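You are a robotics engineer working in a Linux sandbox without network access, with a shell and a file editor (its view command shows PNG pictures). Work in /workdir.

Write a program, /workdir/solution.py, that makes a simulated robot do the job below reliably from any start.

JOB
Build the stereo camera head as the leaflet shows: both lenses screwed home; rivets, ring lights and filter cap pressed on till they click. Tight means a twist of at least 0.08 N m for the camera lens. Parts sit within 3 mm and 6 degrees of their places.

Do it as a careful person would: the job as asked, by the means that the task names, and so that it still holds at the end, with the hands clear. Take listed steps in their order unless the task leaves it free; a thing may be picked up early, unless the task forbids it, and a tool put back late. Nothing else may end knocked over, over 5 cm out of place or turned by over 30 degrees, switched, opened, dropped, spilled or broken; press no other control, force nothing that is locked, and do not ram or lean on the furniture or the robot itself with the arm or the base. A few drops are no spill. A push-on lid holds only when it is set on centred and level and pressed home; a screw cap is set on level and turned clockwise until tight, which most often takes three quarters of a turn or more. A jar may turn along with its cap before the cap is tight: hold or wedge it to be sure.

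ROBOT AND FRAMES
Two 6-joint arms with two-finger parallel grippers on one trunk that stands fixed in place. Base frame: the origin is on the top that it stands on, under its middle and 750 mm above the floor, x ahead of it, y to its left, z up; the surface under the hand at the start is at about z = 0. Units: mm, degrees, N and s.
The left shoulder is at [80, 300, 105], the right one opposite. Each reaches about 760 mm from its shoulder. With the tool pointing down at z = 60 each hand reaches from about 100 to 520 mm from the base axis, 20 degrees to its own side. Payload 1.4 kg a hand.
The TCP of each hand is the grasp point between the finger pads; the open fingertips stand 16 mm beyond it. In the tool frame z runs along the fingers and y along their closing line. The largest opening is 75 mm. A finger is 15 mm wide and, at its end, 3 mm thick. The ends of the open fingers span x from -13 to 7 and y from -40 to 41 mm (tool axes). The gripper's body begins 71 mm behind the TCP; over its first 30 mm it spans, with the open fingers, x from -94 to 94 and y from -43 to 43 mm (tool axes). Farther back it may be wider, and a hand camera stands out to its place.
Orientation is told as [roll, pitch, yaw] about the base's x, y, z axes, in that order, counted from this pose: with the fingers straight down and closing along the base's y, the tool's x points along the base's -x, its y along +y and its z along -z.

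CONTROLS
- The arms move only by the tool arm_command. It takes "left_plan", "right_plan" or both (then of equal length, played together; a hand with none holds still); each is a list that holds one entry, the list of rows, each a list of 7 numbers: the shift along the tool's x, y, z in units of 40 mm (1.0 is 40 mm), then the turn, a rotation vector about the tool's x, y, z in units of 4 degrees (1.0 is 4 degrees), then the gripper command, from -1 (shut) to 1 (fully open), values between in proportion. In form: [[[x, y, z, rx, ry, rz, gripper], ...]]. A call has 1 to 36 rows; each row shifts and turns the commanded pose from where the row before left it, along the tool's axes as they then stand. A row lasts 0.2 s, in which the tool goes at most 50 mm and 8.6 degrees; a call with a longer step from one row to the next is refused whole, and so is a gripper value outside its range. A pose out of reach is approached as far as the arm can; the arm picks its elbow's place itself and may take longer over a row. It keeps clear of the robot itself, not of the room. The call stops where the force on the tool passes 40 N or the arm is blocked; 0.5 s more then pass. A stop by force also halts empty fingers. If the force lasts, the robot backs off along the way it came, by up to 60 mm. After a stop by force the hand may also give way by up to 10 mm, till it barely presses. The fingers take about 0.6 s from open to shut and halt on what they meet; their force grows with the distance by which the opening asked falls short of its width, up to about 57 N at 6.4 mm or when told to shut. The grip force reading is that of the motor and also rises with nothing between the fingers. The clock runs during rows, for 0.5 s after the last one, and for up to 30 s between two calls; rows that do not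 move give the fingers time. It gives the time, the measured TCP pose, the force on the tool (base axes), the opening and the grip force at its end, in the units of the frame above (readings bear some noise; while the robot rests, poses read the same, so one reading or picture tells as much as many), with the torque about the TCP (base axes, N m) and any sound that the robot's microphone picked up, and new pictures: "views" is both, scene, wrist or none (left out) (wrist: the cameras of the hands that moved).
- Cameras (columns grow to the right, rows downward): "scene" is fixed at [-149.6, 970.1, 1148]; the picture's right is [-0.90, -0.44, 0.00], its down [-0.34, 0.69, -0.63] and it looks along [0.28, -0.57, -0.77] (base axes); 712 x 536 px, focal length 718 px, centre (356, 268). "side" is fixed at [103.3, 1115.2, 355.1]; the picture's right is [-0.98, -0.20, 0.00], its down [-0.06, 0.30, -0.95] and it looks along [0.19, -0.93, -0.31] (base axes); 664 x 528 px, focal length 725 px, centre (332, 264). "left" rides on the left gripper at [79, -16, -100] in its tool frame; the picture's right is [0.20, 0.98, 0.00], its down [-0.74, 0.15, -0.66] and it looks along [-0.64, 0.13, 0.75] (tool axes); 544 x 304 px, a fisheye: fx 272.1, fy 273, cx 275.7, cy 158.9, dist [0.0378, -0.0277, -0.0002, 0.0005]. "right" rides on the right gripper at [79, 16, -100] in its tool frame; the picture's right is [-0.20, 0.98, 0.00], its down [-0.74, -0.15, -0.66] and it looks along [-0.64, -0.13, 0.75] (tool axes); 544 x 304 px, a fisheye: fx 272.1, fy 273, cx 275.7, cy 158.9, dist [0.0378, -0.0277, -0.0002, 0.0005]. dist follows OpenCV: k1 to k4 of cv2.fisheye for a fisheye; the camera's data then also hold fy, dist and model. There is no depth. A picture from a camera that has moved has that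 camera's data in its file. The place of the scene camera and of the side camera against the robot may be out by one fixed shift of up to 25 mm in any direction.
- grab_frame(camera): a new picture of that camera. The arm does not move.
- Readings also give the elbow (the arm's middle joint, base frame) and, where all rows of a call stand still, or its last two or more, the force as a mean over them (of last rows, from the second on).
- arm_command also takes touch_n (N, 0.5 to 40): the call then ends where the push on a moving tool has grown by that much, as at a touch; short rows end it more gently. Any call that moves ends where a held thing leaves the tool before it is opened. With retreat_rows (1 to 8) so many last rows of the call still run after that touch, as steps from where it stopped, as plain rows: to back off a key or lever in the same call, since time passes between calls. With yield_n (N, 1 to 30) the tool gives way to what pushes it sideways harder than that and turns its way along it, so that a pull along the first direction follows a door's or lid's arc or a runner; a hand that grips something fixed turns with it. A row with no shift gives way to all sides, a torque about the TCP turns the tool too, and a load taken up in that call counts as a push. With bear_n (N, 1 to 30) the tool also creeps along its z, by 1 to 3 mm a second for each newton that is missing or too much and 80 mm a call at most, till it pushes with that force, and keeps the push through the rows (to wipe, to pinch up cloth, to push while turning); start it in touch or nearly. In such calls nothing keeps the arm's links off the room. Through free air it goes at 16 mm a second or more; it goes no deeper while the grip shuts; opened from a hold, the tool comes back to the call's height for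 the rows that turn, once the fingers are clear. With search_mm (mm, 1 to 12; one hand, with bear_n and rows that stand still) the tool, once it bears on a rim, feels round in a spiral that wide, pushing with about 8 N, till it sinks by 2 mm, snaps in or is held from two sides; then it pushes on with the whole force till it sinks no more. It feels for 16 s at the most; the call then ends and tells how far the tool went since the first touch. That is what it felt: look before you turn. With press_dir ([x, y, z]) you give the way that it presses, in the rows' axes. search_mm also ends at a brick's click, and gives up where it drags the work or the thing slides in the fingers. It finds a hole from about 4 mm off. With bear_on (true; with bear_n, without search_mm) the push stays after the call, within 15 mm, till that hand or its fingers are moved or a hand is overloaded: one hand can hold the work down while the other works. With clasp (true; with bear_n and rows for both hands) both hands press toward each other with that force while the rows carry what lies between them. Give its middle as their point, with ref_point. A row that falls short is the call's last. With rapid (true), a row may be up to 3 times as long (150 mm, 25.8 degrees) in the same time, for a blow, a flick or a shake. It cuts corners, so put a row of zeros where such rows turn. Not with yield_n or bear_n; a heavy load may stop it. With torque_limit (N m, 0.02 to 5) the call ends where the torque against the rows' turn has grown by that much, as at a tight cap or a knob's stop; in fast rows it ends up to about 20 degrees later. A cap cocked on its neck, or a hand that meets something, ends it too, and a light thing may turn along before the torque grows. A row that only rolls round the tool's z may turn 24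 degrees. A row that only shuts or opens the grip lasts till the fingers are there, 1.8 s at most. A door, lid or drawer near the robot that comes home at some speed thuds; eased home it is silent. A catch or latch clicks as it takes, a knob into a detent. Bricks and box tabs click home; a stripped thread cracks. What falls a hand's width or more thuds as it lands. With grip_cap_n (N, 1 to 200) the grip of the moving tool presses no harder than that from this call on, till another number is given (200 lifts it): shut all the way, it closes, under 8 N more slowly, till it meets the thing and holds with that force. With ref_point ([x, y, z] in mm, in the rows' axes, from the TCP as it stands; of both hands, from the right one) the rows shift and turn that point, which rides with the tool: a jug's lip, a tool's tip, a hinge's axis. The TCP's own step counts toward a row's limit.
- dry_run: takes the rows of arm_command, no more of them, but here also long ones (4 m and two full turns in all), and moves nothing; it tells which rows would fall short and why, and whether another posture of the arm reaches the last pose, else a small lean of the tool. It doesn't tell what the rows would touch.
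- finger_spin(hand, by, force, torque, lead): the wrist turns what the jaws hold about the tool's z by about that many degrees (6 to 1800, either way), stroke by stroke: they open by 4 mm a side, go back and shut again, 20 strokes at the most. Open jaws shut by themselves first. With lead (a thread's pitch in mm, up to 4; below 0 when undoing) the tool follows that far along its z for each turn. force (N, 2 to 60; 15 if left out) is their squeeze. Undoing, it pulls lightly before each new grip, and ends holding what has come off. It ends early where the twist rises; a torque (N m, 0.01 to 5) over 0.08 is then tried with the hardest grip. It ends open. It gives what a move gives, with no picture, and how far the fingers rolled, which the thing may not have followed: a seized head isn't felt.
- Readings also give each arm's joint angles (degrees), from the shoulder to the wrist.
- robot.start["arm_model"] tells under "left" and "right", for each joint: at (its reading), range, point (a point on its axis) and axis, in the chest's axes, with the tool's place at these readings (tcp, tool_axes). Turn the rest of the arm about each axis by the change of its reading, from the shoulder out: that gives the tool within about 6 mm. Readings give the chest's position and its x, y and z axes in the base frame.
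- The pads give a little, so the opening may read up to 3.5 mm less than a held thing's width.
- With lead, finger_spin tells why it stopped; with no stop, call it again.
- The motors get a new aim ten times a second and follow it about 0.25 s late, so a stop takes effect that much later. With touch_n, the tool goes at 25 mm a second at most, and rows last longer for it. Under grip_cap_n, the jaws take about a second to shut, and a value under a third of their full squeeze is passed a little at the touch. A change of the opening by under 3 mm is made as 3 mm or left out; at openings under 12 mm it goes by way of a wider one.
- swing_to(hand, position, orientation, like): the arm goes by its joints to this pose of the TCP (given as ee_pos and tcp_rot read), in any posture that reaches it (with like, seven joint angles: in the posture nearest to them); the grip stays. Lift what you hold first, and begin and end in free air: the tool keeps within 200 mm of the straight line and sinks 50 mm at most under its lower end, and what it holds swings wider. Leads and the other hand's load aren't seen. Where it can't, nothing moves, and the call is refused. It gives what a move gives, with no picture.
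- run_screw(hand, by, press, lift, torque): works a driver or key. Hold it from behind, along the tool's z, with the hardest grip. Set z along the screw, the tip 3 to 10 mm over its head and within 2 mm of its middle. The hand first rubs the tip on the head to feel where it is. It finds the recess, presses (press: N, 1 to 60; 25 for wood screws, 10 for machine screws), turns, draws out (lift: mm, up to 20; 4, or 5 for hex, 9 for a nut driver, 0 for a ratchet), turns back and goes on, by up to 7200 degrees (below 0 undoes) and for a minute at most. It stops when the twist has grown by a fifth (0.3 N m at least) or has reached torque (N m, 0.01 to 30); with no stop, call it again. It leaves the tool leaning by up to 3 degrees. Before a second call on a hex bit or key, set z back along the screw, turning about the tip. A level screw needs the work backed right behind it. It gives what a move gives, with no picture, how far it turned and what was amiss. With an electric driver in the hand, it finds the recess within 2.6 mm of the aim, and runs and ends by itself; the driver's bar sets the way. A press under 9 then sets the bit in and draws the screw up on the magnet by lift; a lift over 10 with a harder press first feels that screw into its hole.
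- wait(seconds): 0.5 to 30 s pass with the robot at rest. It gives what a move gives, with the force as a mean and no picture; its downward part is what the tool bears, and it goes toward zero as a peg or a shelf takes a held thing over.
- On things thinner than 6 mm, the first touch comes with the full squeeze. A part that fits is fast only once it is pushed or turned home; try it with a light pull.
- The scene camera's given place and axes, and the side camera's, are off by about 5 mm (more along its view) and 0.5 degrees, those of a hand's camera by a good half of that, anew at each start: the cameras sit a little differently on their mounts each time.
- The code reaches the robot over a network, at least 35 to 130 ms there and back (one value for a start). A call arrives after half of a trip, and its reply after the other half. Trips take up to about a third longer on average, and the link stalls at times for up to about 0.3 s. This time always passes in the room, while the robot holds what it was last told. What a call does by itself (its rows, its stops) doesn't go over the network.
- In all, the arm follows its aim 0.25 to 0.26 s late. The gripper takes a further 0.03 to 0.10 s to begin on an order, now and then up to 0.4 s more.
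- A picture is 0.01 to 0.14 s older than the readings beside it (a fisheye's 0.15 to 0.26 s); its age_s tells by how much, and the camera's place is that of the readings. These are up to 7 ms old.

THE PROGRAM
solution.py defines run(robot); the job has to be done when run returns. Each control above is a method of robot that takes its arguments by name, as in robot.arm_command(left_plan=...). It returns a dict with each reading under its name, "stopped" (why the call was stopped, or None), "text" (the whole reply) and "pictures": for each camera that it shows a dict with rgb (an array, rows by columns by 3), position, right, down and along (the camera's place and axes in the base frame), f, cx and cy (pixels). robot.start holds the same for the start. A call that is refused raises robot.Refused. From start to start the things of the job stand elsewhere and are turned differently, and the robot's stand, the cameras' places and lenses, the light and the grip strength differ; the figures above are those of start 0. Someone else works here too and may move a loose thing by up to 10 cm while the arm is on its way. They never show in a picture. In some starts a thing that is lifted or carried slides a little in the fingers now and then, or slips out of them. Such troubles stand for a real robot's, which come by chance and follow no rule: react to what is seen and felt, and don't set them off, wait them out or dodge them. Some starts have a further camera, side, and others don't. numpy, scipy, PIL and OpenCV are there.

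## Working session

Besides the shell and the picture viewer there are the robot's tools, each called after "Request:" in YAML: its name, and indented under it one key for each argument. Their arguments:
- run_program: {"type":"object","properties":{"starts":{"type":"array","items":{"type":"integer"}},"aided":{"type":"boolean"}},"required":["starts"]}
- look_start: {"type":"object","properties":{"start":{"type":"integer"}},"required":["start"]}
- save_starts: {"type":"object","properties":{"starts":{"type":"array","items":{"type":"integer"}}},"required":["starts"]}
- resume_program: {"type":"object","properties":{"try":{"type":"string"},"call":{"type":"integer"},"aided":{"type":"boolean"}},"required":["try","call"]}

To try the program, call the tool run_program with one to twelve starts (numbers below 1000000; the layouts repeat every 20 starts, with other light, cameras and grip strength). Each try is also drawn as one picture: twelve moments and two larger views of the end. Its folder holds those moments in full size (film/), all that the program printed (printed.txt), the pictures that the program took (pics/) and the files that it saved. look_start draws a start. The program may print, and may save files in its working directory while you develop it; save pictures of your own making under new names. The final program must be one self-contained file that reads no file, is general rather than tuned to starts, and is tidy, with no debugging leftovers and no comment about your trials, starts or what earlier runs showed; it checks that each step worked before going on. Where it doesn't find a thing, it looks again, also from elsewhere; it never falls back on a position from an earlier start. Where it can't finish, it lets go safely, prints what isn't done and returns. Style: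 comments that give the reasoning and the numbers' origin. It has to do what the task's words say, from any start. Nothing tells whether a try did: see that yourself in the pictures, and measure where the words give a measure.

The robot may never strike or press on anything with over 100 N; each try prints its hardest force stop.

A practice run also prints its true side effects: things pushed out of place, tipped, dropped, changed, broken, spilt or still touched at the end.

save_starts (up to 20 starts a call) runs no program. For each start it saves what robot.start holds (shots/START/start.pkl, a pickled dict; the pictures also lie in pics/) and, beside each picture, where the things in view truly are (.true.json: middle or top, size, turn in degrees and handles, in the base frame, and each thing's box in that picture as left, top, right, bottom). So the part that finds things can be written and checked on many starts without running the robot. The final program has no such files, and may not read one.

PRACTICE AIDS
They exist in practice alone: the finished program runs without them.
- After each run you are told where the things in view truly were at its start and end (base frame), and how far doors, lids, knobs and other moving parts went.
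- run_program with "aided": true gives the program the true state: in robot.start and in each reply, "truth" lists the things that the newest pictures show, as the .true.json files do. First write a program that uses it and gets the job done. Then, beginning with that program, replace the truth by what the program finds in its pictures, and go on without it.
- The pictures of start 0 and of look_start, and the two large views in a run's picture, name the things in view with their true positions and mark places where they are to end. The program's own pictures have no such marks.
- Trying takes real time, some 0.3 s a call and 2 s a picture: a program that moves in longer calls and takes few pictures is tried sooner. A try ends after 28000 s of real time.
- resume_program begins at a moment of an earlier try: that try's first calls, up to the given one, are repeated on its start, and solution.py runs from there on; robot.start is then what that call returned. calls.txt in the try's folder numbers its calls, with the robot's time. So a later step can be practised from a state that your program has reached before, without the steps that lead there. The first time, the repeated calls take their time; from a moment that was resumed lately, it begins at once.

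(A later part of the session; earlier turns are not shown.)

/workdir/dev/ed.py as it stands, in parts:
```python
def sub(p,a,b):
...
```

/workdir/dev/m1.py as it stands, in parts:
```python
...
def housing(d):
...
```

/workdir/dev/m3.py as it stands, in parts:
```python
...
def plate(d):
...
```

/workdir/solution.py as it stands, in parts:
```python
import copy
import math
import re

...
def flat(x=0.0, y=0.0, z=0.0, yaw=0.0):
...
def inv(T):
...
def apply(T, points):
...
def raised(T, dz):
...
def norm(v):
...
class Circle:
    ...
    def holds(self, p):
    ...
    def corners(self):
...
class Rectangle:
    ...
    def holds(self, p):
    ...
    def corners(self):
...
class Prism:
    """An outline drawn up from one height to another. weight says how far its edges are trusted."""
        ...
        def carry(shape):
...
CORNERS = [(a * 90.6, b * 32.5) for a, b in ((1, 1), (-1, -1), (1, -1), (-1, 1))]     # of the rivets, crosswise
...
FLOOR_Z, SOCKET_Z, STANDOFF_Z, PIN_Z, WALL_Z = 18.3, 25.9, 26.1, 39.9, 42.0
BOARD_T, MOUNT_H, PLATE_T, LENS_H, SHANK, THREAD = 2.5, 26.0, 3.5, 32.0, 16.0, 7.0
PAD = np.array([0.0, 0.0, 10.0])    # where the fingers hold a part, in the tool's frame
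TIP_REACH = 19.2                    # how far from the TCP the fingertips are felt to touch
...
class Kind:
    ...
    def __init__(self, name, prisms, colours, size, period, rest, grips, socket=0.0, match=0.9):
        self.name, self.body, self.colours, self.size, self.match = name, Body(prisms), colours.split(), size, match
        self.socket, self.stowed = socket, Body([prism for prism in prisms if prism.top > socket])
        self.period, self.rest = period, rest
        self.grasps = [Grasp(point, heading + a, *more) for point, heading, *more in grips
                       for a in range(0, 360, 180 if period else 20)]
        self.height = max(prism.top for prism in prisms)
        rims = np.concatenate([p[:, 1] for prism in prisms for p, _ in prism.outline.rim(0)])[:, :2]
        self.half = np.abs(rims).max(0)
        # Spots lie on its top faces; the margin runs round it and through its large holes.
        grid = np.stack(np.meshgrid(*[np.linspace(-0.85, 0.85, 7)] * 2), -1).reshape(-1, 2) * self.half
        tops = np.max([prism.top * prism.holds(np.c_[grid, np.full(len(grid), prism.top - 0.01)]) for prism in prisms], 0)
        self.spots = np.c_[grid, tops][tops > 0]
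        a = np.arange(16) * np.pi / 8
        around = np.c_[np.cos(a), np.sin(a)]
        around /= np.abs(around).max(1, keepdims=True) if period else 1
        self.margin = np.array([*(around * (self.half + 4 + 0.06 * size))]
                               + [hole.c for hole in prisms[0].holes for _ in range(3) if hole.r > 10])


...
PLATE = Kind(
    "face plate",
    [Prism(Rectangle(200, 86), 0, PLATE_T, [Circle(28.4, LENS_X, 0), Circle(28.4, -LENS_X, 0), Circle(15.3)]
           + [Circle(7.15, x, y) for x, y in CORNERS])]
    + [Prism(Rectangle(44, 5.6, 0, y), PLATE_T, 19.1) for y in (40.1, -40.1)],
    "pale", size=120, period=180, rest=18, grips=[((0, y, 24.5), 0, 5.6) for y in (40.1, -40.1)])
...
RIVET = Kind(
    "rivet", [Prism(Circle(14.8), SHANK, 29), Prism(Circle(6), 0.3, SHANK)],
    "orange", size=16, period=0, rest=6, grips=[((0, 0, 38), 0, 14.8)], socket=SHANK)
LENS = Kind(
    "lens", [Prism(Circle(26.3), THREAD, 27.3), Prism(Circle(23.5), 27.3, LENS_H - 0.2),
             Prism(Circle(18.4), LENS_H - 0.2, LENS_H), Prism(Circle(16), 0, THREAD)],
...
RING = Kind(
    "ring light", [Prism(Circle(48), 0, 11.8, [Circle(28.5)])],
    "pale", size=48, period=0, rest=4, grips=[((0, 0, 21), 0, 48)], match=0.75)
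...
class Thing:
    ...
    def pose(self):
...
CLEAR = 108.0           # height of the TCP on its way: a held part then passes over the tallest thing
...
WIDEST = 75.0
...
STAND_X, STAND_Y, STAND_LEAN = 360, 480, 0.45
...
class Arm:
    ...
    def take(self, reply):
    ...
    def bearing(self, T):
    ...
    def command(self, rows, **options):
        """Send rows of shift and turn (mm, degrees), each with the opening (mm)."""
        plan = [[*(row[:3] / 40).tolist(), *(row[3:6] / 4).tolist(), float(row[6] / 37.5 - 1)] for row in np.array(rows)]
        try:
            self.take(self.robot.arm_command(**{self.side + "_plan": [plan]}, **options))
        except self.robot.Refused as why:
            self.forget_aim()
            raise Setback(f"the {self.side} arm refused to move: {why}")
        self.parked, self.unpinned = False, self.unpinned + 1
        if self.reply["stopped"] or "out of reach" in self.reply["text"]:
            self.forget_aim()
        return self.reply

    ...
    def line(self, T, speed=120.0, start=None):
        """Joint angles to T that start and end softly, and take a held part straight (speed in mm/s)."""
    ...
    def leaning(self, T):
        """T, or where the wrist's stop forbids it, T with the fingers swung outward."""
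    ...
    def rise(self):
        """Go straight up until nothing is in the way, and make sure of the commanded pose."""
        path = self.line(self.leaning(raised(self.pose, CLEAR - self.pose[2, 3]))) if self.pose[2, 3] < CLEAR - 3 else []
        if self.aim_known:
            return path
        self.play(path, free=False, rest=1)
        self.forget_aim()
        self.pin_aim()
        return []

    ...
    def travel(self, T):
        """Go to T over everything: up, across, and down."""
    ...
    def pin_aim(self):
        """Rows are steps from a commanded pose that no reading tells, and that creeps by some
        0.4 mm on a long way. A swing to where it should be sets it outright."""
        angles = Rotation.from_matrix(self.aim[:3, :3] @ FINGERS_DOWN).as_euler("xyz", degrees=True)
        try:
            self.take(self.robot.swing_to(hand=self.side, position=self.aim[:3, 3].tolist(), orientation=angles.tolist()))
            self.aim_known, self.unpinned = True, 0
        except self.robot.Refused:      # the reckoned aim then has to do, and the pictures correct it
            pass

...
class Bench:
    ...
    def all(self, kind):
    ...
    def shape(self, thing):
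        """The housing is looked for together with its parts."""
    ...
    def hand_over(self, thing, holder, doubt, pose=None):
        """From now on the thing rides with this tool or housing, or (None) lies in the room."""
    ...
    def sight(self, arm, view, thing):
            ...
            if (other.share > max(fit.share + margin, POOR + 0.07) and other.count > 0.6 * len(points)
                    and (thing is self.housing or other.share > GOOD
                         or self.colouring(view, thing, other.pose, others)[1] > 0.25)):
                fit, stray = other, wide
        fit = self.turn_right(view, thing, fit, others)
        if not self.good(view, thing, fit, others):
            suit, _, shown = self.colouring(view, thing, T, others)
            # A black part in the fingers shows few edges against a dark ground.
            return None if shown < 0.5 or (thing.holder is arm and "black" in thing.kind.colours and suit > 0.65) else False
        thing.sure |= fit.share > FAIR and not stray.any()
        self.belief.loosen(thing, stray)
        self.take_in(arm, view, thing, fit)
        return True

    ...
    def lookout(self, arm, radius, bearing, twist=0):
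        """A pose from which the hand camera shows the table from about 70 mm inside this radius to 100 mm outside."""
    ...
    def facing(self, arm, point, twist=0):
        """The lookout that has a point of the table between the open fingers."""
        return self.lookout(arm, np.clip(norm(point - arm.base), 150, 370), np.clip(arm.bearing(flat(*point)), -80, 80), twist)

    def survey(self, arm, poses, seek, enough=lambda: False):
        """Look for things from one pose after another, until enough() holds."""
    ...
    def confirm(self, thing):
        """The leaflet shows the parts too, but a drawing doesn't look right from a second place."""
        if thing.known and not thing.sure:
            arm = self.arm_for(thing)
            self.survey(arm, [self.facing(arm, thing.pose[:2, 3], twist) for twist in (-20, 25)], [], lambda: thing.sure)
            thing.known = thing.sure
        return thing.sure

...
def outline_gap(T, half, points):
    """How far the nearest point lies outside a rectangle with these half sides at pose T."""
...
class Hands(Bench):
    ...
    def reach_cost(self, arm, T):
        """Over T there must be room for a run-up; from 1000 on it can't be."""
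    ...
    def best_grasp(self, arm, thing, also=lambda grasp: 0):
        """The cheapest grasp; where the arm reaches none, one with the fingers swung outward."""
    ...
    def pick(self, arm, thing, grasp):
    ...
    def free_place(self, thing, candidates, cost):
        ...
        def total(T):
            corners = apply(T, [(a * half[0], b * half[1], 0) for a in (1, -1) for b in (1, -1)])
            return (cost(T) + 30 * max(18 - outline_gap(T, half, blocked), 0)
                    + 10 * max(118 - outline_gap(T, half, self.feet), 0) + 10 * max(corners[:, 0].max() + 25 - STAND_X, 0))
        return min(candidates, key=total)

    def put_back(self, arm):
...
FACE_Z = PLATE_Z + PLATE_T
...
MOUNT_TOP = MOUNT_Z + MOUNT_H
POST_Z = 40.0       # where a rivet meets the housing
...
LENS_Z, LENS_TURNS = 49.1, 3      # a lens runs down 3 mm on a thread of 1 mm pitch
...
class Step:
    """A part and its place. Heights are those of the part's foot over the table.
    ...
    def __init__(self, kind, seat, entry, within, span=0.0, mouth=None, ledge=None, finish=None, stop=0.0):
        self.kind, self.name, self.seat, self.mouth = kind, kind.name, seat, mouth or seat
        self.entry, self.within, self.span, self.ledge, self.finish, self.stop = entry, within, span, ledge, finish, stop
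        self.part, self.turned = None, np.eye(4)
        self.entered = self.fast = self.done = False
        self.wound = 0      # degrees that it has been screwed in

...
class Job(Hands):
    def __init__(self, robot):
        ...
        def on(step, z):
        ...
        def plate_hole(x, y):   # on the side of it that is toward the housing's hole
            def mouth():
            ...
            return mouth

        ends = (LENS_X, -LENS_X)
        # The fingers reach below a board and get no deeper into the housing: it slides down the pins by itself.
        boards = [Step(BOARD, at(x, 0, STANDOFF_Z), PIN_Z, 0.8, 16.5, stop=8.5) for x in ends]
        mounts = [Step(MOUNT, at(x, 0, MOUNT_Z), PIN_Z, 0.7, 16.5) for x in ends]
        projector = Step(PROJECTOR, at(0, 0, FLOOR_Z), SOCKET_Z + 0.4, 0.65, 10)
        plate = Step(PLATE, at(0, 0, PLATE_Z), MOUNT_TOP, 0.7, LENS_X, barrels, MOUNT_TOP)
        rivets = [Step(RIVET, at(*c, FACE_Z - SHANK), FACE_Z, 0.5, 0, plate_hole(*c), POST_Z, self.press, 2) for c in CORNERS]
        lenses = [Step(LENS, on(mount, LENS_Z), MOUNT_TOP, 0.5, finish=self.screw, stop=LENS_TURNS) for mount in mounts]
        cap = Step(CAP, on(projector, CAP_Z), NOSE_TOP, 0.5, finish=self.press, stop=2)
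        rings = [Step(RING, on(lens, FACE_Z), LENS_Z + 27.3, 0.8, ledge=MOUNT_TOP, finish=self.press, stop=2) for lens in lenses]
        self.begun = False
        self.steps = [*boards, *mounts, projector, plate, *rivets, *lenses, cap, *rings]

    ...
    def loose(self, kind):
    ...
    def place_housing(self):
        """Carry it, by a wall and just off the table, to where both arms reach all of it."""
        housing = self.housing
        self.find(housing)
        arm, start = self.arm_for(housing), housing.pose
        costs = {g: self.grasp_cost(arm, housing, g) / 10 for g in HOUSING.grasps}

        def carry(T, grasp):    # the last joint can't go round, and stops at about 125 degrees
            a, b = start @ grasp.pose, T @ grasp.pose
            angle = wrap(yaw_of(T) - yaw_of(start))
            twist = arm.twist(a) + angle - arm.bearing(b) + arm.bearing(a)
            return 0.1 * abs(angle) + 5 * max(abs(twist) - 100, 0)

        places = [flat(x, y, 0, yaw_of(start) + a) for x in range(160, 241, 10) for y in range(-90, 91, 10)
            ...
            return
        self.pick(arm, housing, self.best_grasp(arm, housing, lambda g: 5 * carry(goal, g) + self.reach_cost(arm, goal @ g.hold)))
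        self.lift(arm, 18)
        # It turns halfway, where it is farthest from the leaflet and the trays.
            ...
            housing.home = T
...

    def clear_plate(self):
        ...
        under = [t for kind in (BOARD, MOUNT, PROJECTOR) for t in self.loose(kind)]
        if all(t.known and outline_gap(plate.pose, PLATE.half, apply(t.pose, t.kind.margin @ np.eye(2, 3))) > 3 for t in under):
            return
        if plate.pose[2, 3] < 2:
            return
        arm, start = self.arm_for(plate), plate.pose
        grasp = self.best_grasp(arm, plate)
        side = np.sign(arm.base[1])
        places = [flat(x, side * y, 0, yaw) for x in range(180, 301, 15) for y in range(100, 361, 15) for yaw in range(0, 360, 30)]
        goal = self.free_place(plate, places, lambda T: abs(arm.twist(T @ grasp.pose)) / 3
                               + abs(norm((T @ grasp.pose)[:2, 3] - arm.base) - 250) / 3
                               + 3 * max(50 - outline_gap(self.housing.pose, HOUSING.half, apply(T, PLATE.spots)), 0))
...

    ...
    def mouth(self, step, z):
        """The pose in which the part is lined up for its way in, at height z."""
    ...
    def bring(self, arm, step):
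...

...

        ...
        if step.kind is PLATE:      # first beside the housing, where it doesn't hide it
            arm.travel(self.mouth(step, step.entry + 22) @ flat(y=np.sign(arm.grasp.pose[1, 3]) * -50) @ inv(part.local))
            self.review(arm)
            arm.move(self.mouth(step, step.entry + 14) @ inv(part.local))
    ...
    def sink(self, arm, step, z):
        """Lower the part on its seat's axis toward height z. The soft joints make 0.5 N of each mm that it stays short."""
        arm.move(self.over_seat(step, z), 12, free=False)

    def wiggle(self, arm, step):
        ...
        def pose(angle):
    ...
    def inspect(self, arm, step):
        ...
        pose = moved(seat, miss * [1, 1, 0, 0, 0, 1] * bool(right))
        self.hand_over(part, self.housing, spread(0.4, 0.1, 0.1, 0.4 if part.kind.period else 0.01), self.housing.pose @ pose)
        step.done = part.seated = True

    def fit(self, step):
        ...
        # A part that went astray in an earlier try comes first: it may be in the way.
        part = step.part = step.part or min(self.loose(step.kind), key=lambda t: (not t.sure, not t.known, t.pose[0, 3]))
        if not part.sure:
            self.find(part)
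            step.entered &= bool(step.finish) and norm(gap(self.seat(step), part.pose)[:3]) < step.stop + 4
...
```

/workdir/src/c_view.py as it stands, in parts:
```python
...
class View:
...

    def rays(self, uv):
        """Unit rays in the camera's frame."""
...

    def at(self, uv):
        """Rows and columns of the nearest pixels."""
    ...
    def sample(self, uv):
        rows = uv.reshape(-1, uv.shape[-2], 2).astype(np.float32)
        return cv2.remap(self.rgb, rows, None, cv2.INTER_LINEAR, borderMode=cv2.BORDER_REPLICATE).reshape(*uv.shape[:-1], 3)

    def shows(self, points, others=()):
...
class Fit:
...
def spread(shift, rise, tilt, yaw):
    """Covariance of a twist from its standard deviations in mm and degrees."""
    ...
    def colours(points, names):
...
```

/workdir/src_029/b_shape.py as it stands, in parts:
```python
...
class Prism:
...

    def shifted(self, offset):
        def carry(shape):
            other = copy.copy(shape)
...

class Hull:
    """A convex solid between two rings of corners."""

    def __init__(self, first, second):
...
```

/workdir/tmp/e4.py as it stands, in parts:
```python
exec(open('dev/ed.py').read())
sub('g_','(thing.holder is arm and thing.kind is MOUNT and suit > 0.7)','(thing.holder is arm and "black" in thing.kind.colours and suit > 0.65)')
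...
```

```bash
cd /workdir && python - <<'EOF'
exec(open('dev/ed.py').read())
s=open('src/c_view.py').read()
a=s.index('    def rays(self, uv):'); b=s.index('    def at(self, uv):')
open('src/c_view.py','w').write(s[:a]+s[b:])
sub('c_', '''        return cv2.remap(self.rgb, rows, None, cv2.INTER_LINEAR, borderMode=cv2.BORDER_REPLICATE).reshape(*uv.shape[:-1], 3)
''','''        colours = cv2.remap(self.rgb, rows, None, cv2.INTER_LINEAR, borderMode=cv2.BORDER_REPLICATE)
        return colours.reshape(*uv.shape[:-1], 3)
''')
sub('d_','''        tops = np.max([prism.top * prism.holds(np.c_[grid, np.full(len(grid), prism.top - 0.01)]) for prism in prisms], 0)
''','''        tops = np.max([p.top * p.holds(np.c_[grid, np.full(len(grid), p.top - 0.01)]) for p in prisms], axis=0)
''')
sub('f_','''        plan = [[*(row[:3] / 40).tolist(), *(row[3:6] / 4).tolist(), float(row[6] / 37.5 - 1)] for row in np.array(rows)]
''','''        plan = (np.array(rows) / [40, 40, 40, 4, 4, 4, WIDEST / 2] - [0, 0, 0, 0, 0, 0, 1]).tolist()
''')
sub('f_','''        path = self.line(self.leaning(raised(self.pose, CLEAR - self.pose[2, 3]))) if self.pose[2, 3] < CLEAR - 3 else []
''','''        lacking = CLEAR - self.pose[2, 3]
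        path = self.line(self.leaning(raised(self.pose, lacking))) if lacking > 3 else []
''')
sub('f_','''            self.take(self.robot.swing_to(hand=self.side, position=self.aim[:3, 3].tolist(), orientation=angles.tolist()))
''','''            self.take(self.robot.swing_to(hand=self.side, position=self.aim[:3, 3].tolist(),
                                          orientation=angles.tolist()))
''')
sub('g_','''            return None if shown < 0.5 or (thing.holder is arm and "black" in thing.kind.colours and suit > 0.65) else False
''','''            dim = thing.holder is arm and "black" in thing.kind.colours and suit > 0.65
            return None if shown < 0.5 or dim else False
''')
sub('g_','''        return self.lookout(arm, np.clip(norm(point - arm.base), 150, 370), np.clip(arm.bearing(flat(*point)), -80, 80), twist)
''','''        radius, bearing = norm(point - arm.base), arm.bearing(flat(*point))
        return self.lookout(arm, np.clip(radius, 150, 370), np.clip(bearing, -80, 80), twist)
''')
sub('g_','''            self.survey(arm, [self.facing(arm, thing.pose[:2, 3], twist) for twist in (-20, 25)], [], lambda: thing.sure)
''','''            poses = [self.facing(arm, thing.pose[:2, 3], twist) for twist in (-20, 25)]
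            self.survey(arm, poses, [], lambda: thing.sure)
''')
sub('h_','''                    + 10 * max(118 - outline_gap(T, half, self.feet), 0) + 10 * max(corners[:, 0].max() + 25 - STAND_X, 0))
''','''                    + 10 * max(118 - outline_gap(T, half, self.feet), 0)
                    + 10 * max(corners[:, 0].max() + 25 - STAND_X, 0))
''')
sub('i_','''        self.entry, self.within, self.span, self.ledge, self.finish, self.stop = entry, within, span, ledge, finish, stop
''','''        self.entry, self.within, self.span, self.ledge = entry, within, span, ledge
        self.finish, self.stop = finish, stop
''')
sub('i_','''        rivets = [Step(RIVET, at(*c, FACE_Z - SHANK), FACE_Z, 0.5, 0, plate_hole(*c), POST_Z, self.press, 2) for c in CORNERS]
''','''        rivets = [Step(RIVET, at(*c, FACE_Z - SHANK), FACE_Z, 0.5, mouth=plate_hole(*c), ledge=POST_Z,
                       finish=self.press, stop=2) for c in CORNERS]
''')
sub('i_','''        rings = [Step(RING, on(lens, FACE_Z), LENS_Z + 27.3, 0.8, ledge=MOUNT_TOP, finish=self.press, stop=2) for lens in lenses]
''','''        rings = [Step(RING, on(lens, FACE_Z), LENS_Z + KNURL_TOP, 0.8, ledge=MOUNT_TOP, finish=self.press, stop=2)
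                 for lens in lenses]
''')
sub('d_','''BOARD_T, MOUNT_H, PLATE_T, LENS_H, SHANK, THREAD = 2.5, 26.0, 3.5, 32.0, 16.0, 7.0
''','''BOARD_T, MOUNT_H, PLATE_T, SHANK = 2.5, 26.0, 3.5, 16.0
THREAD, KNURL_TOP, LENS_H = 7.0, 27.3, 32.0     # heights on a lens
''')
sub('d_','''[Prism(Circle(26.3), THREAD, 27.3), Prism(Circle(23.5), 27.3, LENS_H - 0.2),''','''[Prism(Circle(26.3), THREAD, KNURL_TOP), Prism(Circle(23.5), KNURL_TOP, LENS_H - 0.2),''')
sub('i_','''        self.pick(arm, housing, self.best_grasp(arm, housing, lambda g: 5 * carry(goal, g) + self.reach_cost(arm, goal @ g.hold)))
''','''        grasp = self.best_grasp(arm, housing, lambda g: 5 * carry(goal, g) + self.reach_cost(arm, goal @ g.hold))
        self.pick(arm, housing, grasp)
''')
sub('i_','''        if all(t.known and outline_gap(plate.pose, PLATE.half, apply(t.pose, t.kind.margin @ np.eye(2, 3))) > 3 for t in under):
            return
        if plate.pose[2, 3] < 2:
            return
''','''        free = [t.known and outline_gap(plate.pose, PLATE.half, apply(t.pose, t.kind.margin @ np.eye(2, 3))) > 3
                for t in under]
        if all(free) or plate.pose[2, 3] < 2:
            return
''')
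sub('i_','''        places = [flat(x, side * y, 0, yaw) for x in range(180, 301, 15) for y in range(100, 361, 15) for yaw in range(0, 360, 30)]
''','''        places = [flat(x, side * y, 0, yaw) for x in range(180, 301, 15) for y in range(100, 361, 15)
                  for yaw in range(0, 360, 30)]
''')
sub('i_','''            arm.travel(self.mouth(step, step.entry + 22) @ flat(y=np.sign(arm.grasp.pose[1, 3]) * -50) @ inv(part.local))
''','''            beside = flat(y=np.sign(arm.grasp.pose[1, 3]) * -50)
            arm.travel(self.mouth(step, step.entry + 22) @ beside @ inv(part.local))
''')
sub('i_','''        """Lower the part on its seat's axis toward height z. The soft joints make 0.5 N of each mm that it stays short."""
''','''        """Lower the part on its seat's axis toward height z.
        The soft joints make 0.5 N of each mm that it stays short."""
''')
sub('i_','''        self.hand_over(part, self.housing, spread(0.4, 0.1, 0.1, 0.4 if part.kind.period else 0.01), self.housing.pose @ pose)
''','''        doubt = spread(0.4, 0.1, 0.1, 0.4 if part.kind.period else 0.01)
        self.hand_over(part, self.housing, doubt, self.housing.pose @ pose)
''')
sub('i_','''        part = step.part = step.part or min(self.loose(step.kind), key=lambda t: (not t.sure, not t.known, t.pose[0, 3]))
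''','''        step.part = step.part or min(self.loose(step.kind), key=lambda t: (not t.sure, not t.known, t.pose[0, 3]))
        part = step.part
''')
sub('a_','''import copy
import math
''','''"""Builds the stereo camera head in the leaflet's order: sensor boards, lens mounts, dot projector,
face plate, rivets, lenses, filter cap, ring lights.

The fits leave about half a mm, and the arms' readings are off by several. So every move is steered
by the hand cameras: models of the parts are fitted to the edges in their pictures, the held part
and the housing in the same picture, and a filter learns the arms' errors from those fits.
The housing is first carried to where both arms reach it. Each part is then picked up, lined up
just over its place, lowered, pressed till it clicks or screwed till it is tight, and looked at.
A step that fails raises Setback, and is begun again from whatever is then seen.
"""
import copy
import math
''')
EOF
./build.sh final; awk 'length>120 {print FILENAME":"FNR": "$0}' solution.py; python - <<'EOF'
import ast,re,collections
src=open('/workdir/solution.py').read()
t=ast.parse(src)
names=collections.Counter()
for n in ast.walk(t):
    if isinstance(n,ast.Name) and isinstance(n.ctx,ast.Load): names[n.id]+=1
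    if isinstance(n,ast.Attribute) and isinstance(n.ctx,ast.Load): names[n.attr]+=1
defs=set()
for n in ast.walk(t):
    if isinstance(n,(ast.FunctionDef,ast.ClassDef)): defs.add(n.name)
    if isinstance(n,ast.Name) and isinstance(n.ctx,ast.Store): defs.add(n.id)
    if isinstance(n,ast.Attribute) and isinstance(n.ctx,ast.Store): defs.add(n.attr)
print('unused', [d for d in defs if names[d]==0])
import builtins,symtable
top=symtable.symtable(src,'s','exec')
glob={s.get_name() for s in top.get_symbols() if s.is_assigned() or s.is_imported() or s.is_namespace()}
def walk(tb):
    for s in tb.get_symbols():
        if s.is_global() and s.is_referenced() and s.get_name() not in glob and not hasattr(builtins,s.get_name()): print('undefined',tb.get_name(),s.get_name())
    for c in tb.get_children(): walk(c)
walk(top)
EOF
diff <(cat src_029/*.py | grep -v '# DEV$') solution.py | head -150
```

```text
unused ['shifted', '_', 'run']
0a1,10
> """Builds the stereo camera head in the leaflet's order: sensor boards, lens mounts, dot projector,
> face plate, rivets, lenses, filter cap, ring lights.
> 
> The fits leave about half a mm, and the arms' readings are off by several. So every move is steered
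> by the hand cameras: models of the parts are fitted to the edges in their pictures, the held part
> and the housing in the same picture, and a filter learns the arms' errors from those fits.
> The housing is first carried to where both arms reach it. Each part is then picked up, lined up
> just over its place, lowered, pressed till it clicks or screwed till it is tight, and looked at.
> A step that fails raises Setback, and is begun again from whatever is then seen.
> """
353,369d362
<     def rays(self, uv):
<         """Unit rays in the camera's frame."""
<         m = (np.asarray(uv, float) - self.c) / self.f
<         if self.dist is None:
<             d = np.concatenate([m, np.ones(m.shape[:-1] + (1,))], -1)
<             return d / np.linalg.norm(d, axis=-1, keepdims=True)
<         bent = np.linalg.norm(m, axis=-1, keepdims=True) + 1e-9
<         k, a = self.dist, bent
<         for _ in range(6):
<             s = a * a
<             a = bent / (1 + s * (k[0] + s * (k[1] + s * (k[2] + s * k[3]))))
<         return np.concatenate([m / bent * np.sin(a), np.cos(a)], -1)
< 
<     def on_plane(self, uv, z):
<         d = self.rays(uv) @ self.camera[:3, :3].T
<         return self.camera[:3, 3] + d * (z - self.camera[2, 3]) / np.minimum(d[..., 2:], -1e-3)
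< 
377c370,371
<         return cv2.remap(self.rgb, rows, None, cv2.INTER_LINEAR, borderMode=cv2.BORDER_REPLICATE).reshape(*uv.shape[:-1], 3)
---
>         colours = cv2.remap(self.rgb, rows, None, cv2.INTER_LINEAR, borderMode=cv2.BORDER_REPLICATE)
>         return colours.reshape(*uv.shape[:-1], 3)
588c582,583
< BOARD_T, MOUNT_H, PLATE_T, LENS_H, SHANK, THREAD = 2.5, 26.0, 3.5, 32.0, 16.0, 7.0
---
> BOARD_T, MOUNT_H, PLATE_T, SHANK = 2.5, 26.0, 3.5, 16.0
> THREAD, KNURL_TOP, LENS_H = 7.0, 27.3, 32.0     # heights on a lens
627c622
<         tops = np.max([prism.top * prism.holds(np.c_[grid, np.full(len(grid), prism.top - 0.01)]) for prism in prisms], 0)
---
>         tops = np.max([p.top * p.holds(np.c_[grid, np.full(len(grid), p.top - 0.01)]) for p in prisms], axis=0)
676c671
<     "lens", [Prism(Circle(26.3), THREAD, 27.3), Prism(Circle(23.5), 27.3, LENS_H - 0.2),
---
>     "lens", [Prism(Circle(26.3), THREAD, KNURL_TOP), Prism(Circle(23.5), KNURL_TOP, LENS_H - 0.2),
931c926
<         plan = [[*(row[:3] / 40).tolist(), *(row[3:6] / 4).tolist(), float(row[6] / 37.5 - 1)] for row in np.array(rows)]
---
>         plan = (np.array(rows) / [40, 40, 40, 4, 4, 4, WIDEST / 2] - [0, 0, 0, 0, 0, 0, 1]).tolist()
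1037c1032,1033
<         path = self.line(self.leaning(raised(self.pose, CLEAR - self.pose[2, 3]))) if self.pose[2, 3] < CLEAR - 3 else []
---
>         lacking = CLEAR - self.pose[2, 3]
>         path = self.line(self.leaning(raised(self.pose, lacking))) if lacking > 3 else []
1090c1086,1087
<             self.take(self.robot.swing_to(hand=self.side, position=self.aim[:3, 3].tolist(), orientation=angles.tolist()))
---
>             self.take(self.robot.swing_to(hand=self.side, position=self.aim[:3, 3].tolist(),
>                                           orientation=angles.tolist()))
1092c1089
<         except self.robot.Refused as why:
---
>         except self.robot.Refused:      # the reckoned aim then has to do, and the pictures correct it
1261c1258,1259
<             return None if shown < 0.5 or (thing.holder is arm and "black" in thing.kind.colours and suit > 0.65) else False
---
>             dim = thing.holder is arm and "black" in thing.kind.colours and suit > 0.65
>             return None if shown < 0.5 or dim else False
1351c1349,1350
<         return self.lookout(arm, np.clip(norm(point - arm.base), 150, 370), np.clip(arm.bearing(flat(*point)), -80, 80), twist)
---
>         radius, bearing = norm(point - arm.base), arm.bearing(flat(*point))
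>         return self.lookout(arm, np.clip(radius, 150, 370), np.clip(bearing, -80, 80), twist)
1370c1369,1370
<             self.survey(arm, [self.facing(arm, thing.pose[:2, 3], twist) for twist in (-20, 25)], [], lambda: thing.sure)
---
>             poses = [self.facing(arm, thing.pose[:2, 3], twist) for twist in (-20, 25)]
>             self.survey(arm, poses, [], lambda: thing.sure)
1542c1542,1543
<                     + 10 * max(118 - outline_gap(T, half, self.feet), 0) + 10 * max(corners[:, 0].max() + 25 - STAND_X, 0))
---
>                     + 10 * max(118 - outline_gap(T, half, self.feet), 0)
>                     + 10 * max(corners[:, 0].max() + 25 - STAND_X, 0))
1605c1606,1607
<         self.entry, self.within, self.span, self.ledge, self.finish, self.stop = entry, within, span, ledge, finish, stop
---
>         self.entry, self.within, self.span, self.ledge = entry, within, span, ledge
>         self.finish, self.stop = finish, stop
1642c1644,1645
<         rivets = [Step(RIVET, at(*c, FACE_Z - SHANK), FACE_Z, 0.5, 0, plate_hole(*c), POST_Z, self.press, 2) for c in CORNERS]
---
>         rivets = [Step(RIVET, at(*c, FACE_Z - SHANK), FACE_Z, 0.5, mouth=plate_hole(*c), ledge=POST_Z,
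>                        finish=self.press, stop=2) for c in CORNERS]
1645c1648,1649
<         rings = [Step(RING, on(lens, FACE_Z), LENS_Z + 27.3, 0.8, ledge=MOUNT_TOP, finish=self.press, stop=2) for lens in lenses]
---
>         rings = [Step(RING, on(lens, FACE_Z), LENS_Z + KNURL_TOP, 0.8, ledge=MOUNT_TOP, finish=self.press, stop=2)
>                  for lens in lenses]
1692c1696,1697
<         self.pick(arm, housing, self.best_grasp(arm, housing, lambda g: 5 * carry(goal, g) + self.reach_cost(arm, goal @ g.hold)))
---
>         grasp = self.best_grasp(arm, housing, lambda g: 5 * carry(goal, g) + self.reach_cost(arm, goal @ g.hold))
>         self.pick(arm, housing, grasp)
1709,1711c1714,1716
<         if all(t.known and outline_gap(plate.pose, PLATE.half, apply(t.pose, t.kind.margin @ np.eye(2, 3))) > 3 for t in under):
<             return
<         if plate.pose[2, 3] < 2:
---
>         free = [t.known and outline_gap(plate.pose, PLATE.half, apply(t.pose, t.kind.margin @ np.eye(2, 3))) > 3
>                 for t in under]
>         if all(free) or plate.pose[2, 3] < 2:
1716c1721,1722
<         places = [flat(x, side * y, 0, yaw) for x in range(180, 301, 15) for y in range(100, 361, 15) for yaw in range(0, 360, 30)]
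---
>         places = [flat(x, side * y, 0, yaw) for x in range(180, 301, 15) for y in range(100, 361, 15)
>                   for yaw in range(0, 360, 30)]
1780c1786,1787
<             arm.travel(self.mouth(step, step.entry + 22) @ flat(y=np.sign(arm.grasp.pose[1, 3]) * -50) @ inv(part.local))
---
>             beside = flat(y=np.sign(arm.grasp.pose[1, 3]) * -50)
>             arm.travel(self.mouth(step, step.entry + 22) @ beside @ inv(part.local))
1813c1820,1821
<         """Lower the part on its seat's axis toward height z. The soft joints make 0.5 N of each mm that it stays short."""
---
>         """Lower the part on its seat's axis toward height z.
>         The soft joints make 0.5 N of each mm that it stays short."""
1926c1934,1935
<         self.hand_over(part, self.housing, spread(0.4, 0.1, 0.1, 0.4 if part.kind.period else 0.01), self.housing.pose @ pose)
---
>         doubt = spread(0.4, 0.1, 0.1, 0.4 if part.kind.period else 0.01)
>         self.hand_over(part, self.housing, doubt, self.housing.pose @ pose)
1933c1942,1943
<         part = step.part = step.part or min(self.loose(step.kind), key=lambda t: (not t.sure, not t.known, t.pose[0, 3]))
---
>         step.part = step.part or min(self.loose(step.kind), key=lambda t: (not t.sure, not t.known, t.pose[0, 3]))
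>         part = step.part
```

```bash
cd /workdir && python - <<'EOF'
exec(open('dev/ed.py').read())
s=open('src/b_shape.py').read()
a=s.index('\n    def shifted(self, offset):'); b=s.index('\n\nclass Hull:')
open('src/b_shape.py','w').write(s[:a]+s[b:])
sub('a_','''The fits leave about half a mm, and the arms' readings are off by several. So every move is steered
by the hand cameras: models of the parts are fitted to the edges in their pictures, the held part
and the housing in the same picture, and a filter learns the arms' errors from those fits.
''','''The parts have about half a mm of play, and the arms' readings are off by several. So the hand
cameras steer every move: models of the parts are fitted to the edges in their pictures, the held
part and the housing in the same one, and a filter learns the arms' errors from those fits.
''')
EOF
./build.sh final; sed -n 160,180p solution.py; python -c "import solution; print('ok')"; cp solution.py tmp/final_030.py
```

```text
class Prism:
    """An outline drawn up from one height to another. weight says how far its edges are trusted."""

    def __init__(self, outline, foot, top, holes=(), weight=1.0):
        self.outline, self.foot, self.top, self.holes, self.weight = outline, foot, top, holes, weight

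    def holds(self, p):
        inside = (p[..., 2] > self.foot) & (p[..., 2] < self.top) & self.outline.holds(p)
        for hole in self.holes:
            inside &= ~hole.holds(p)
        return inside

    def crossed(self, o, d, end):
        """How much of each ray, from t = 0 to end, lies in the material."""
        dz = np.where(np.abs(d[:, 2]) < 1e-9, 1e-9, d[:, 2])
        a, b = (self.foot - o[2]) / dz, (self.top - o[2]) / dz
        near, far = self.outline.span(o, d)
        near = np.maximum(np.maximum(near, np.minimum(a, b)), 0)
        far = np.minimum(np.minimum(far, np.maximum(a, b)), end)
ok
```

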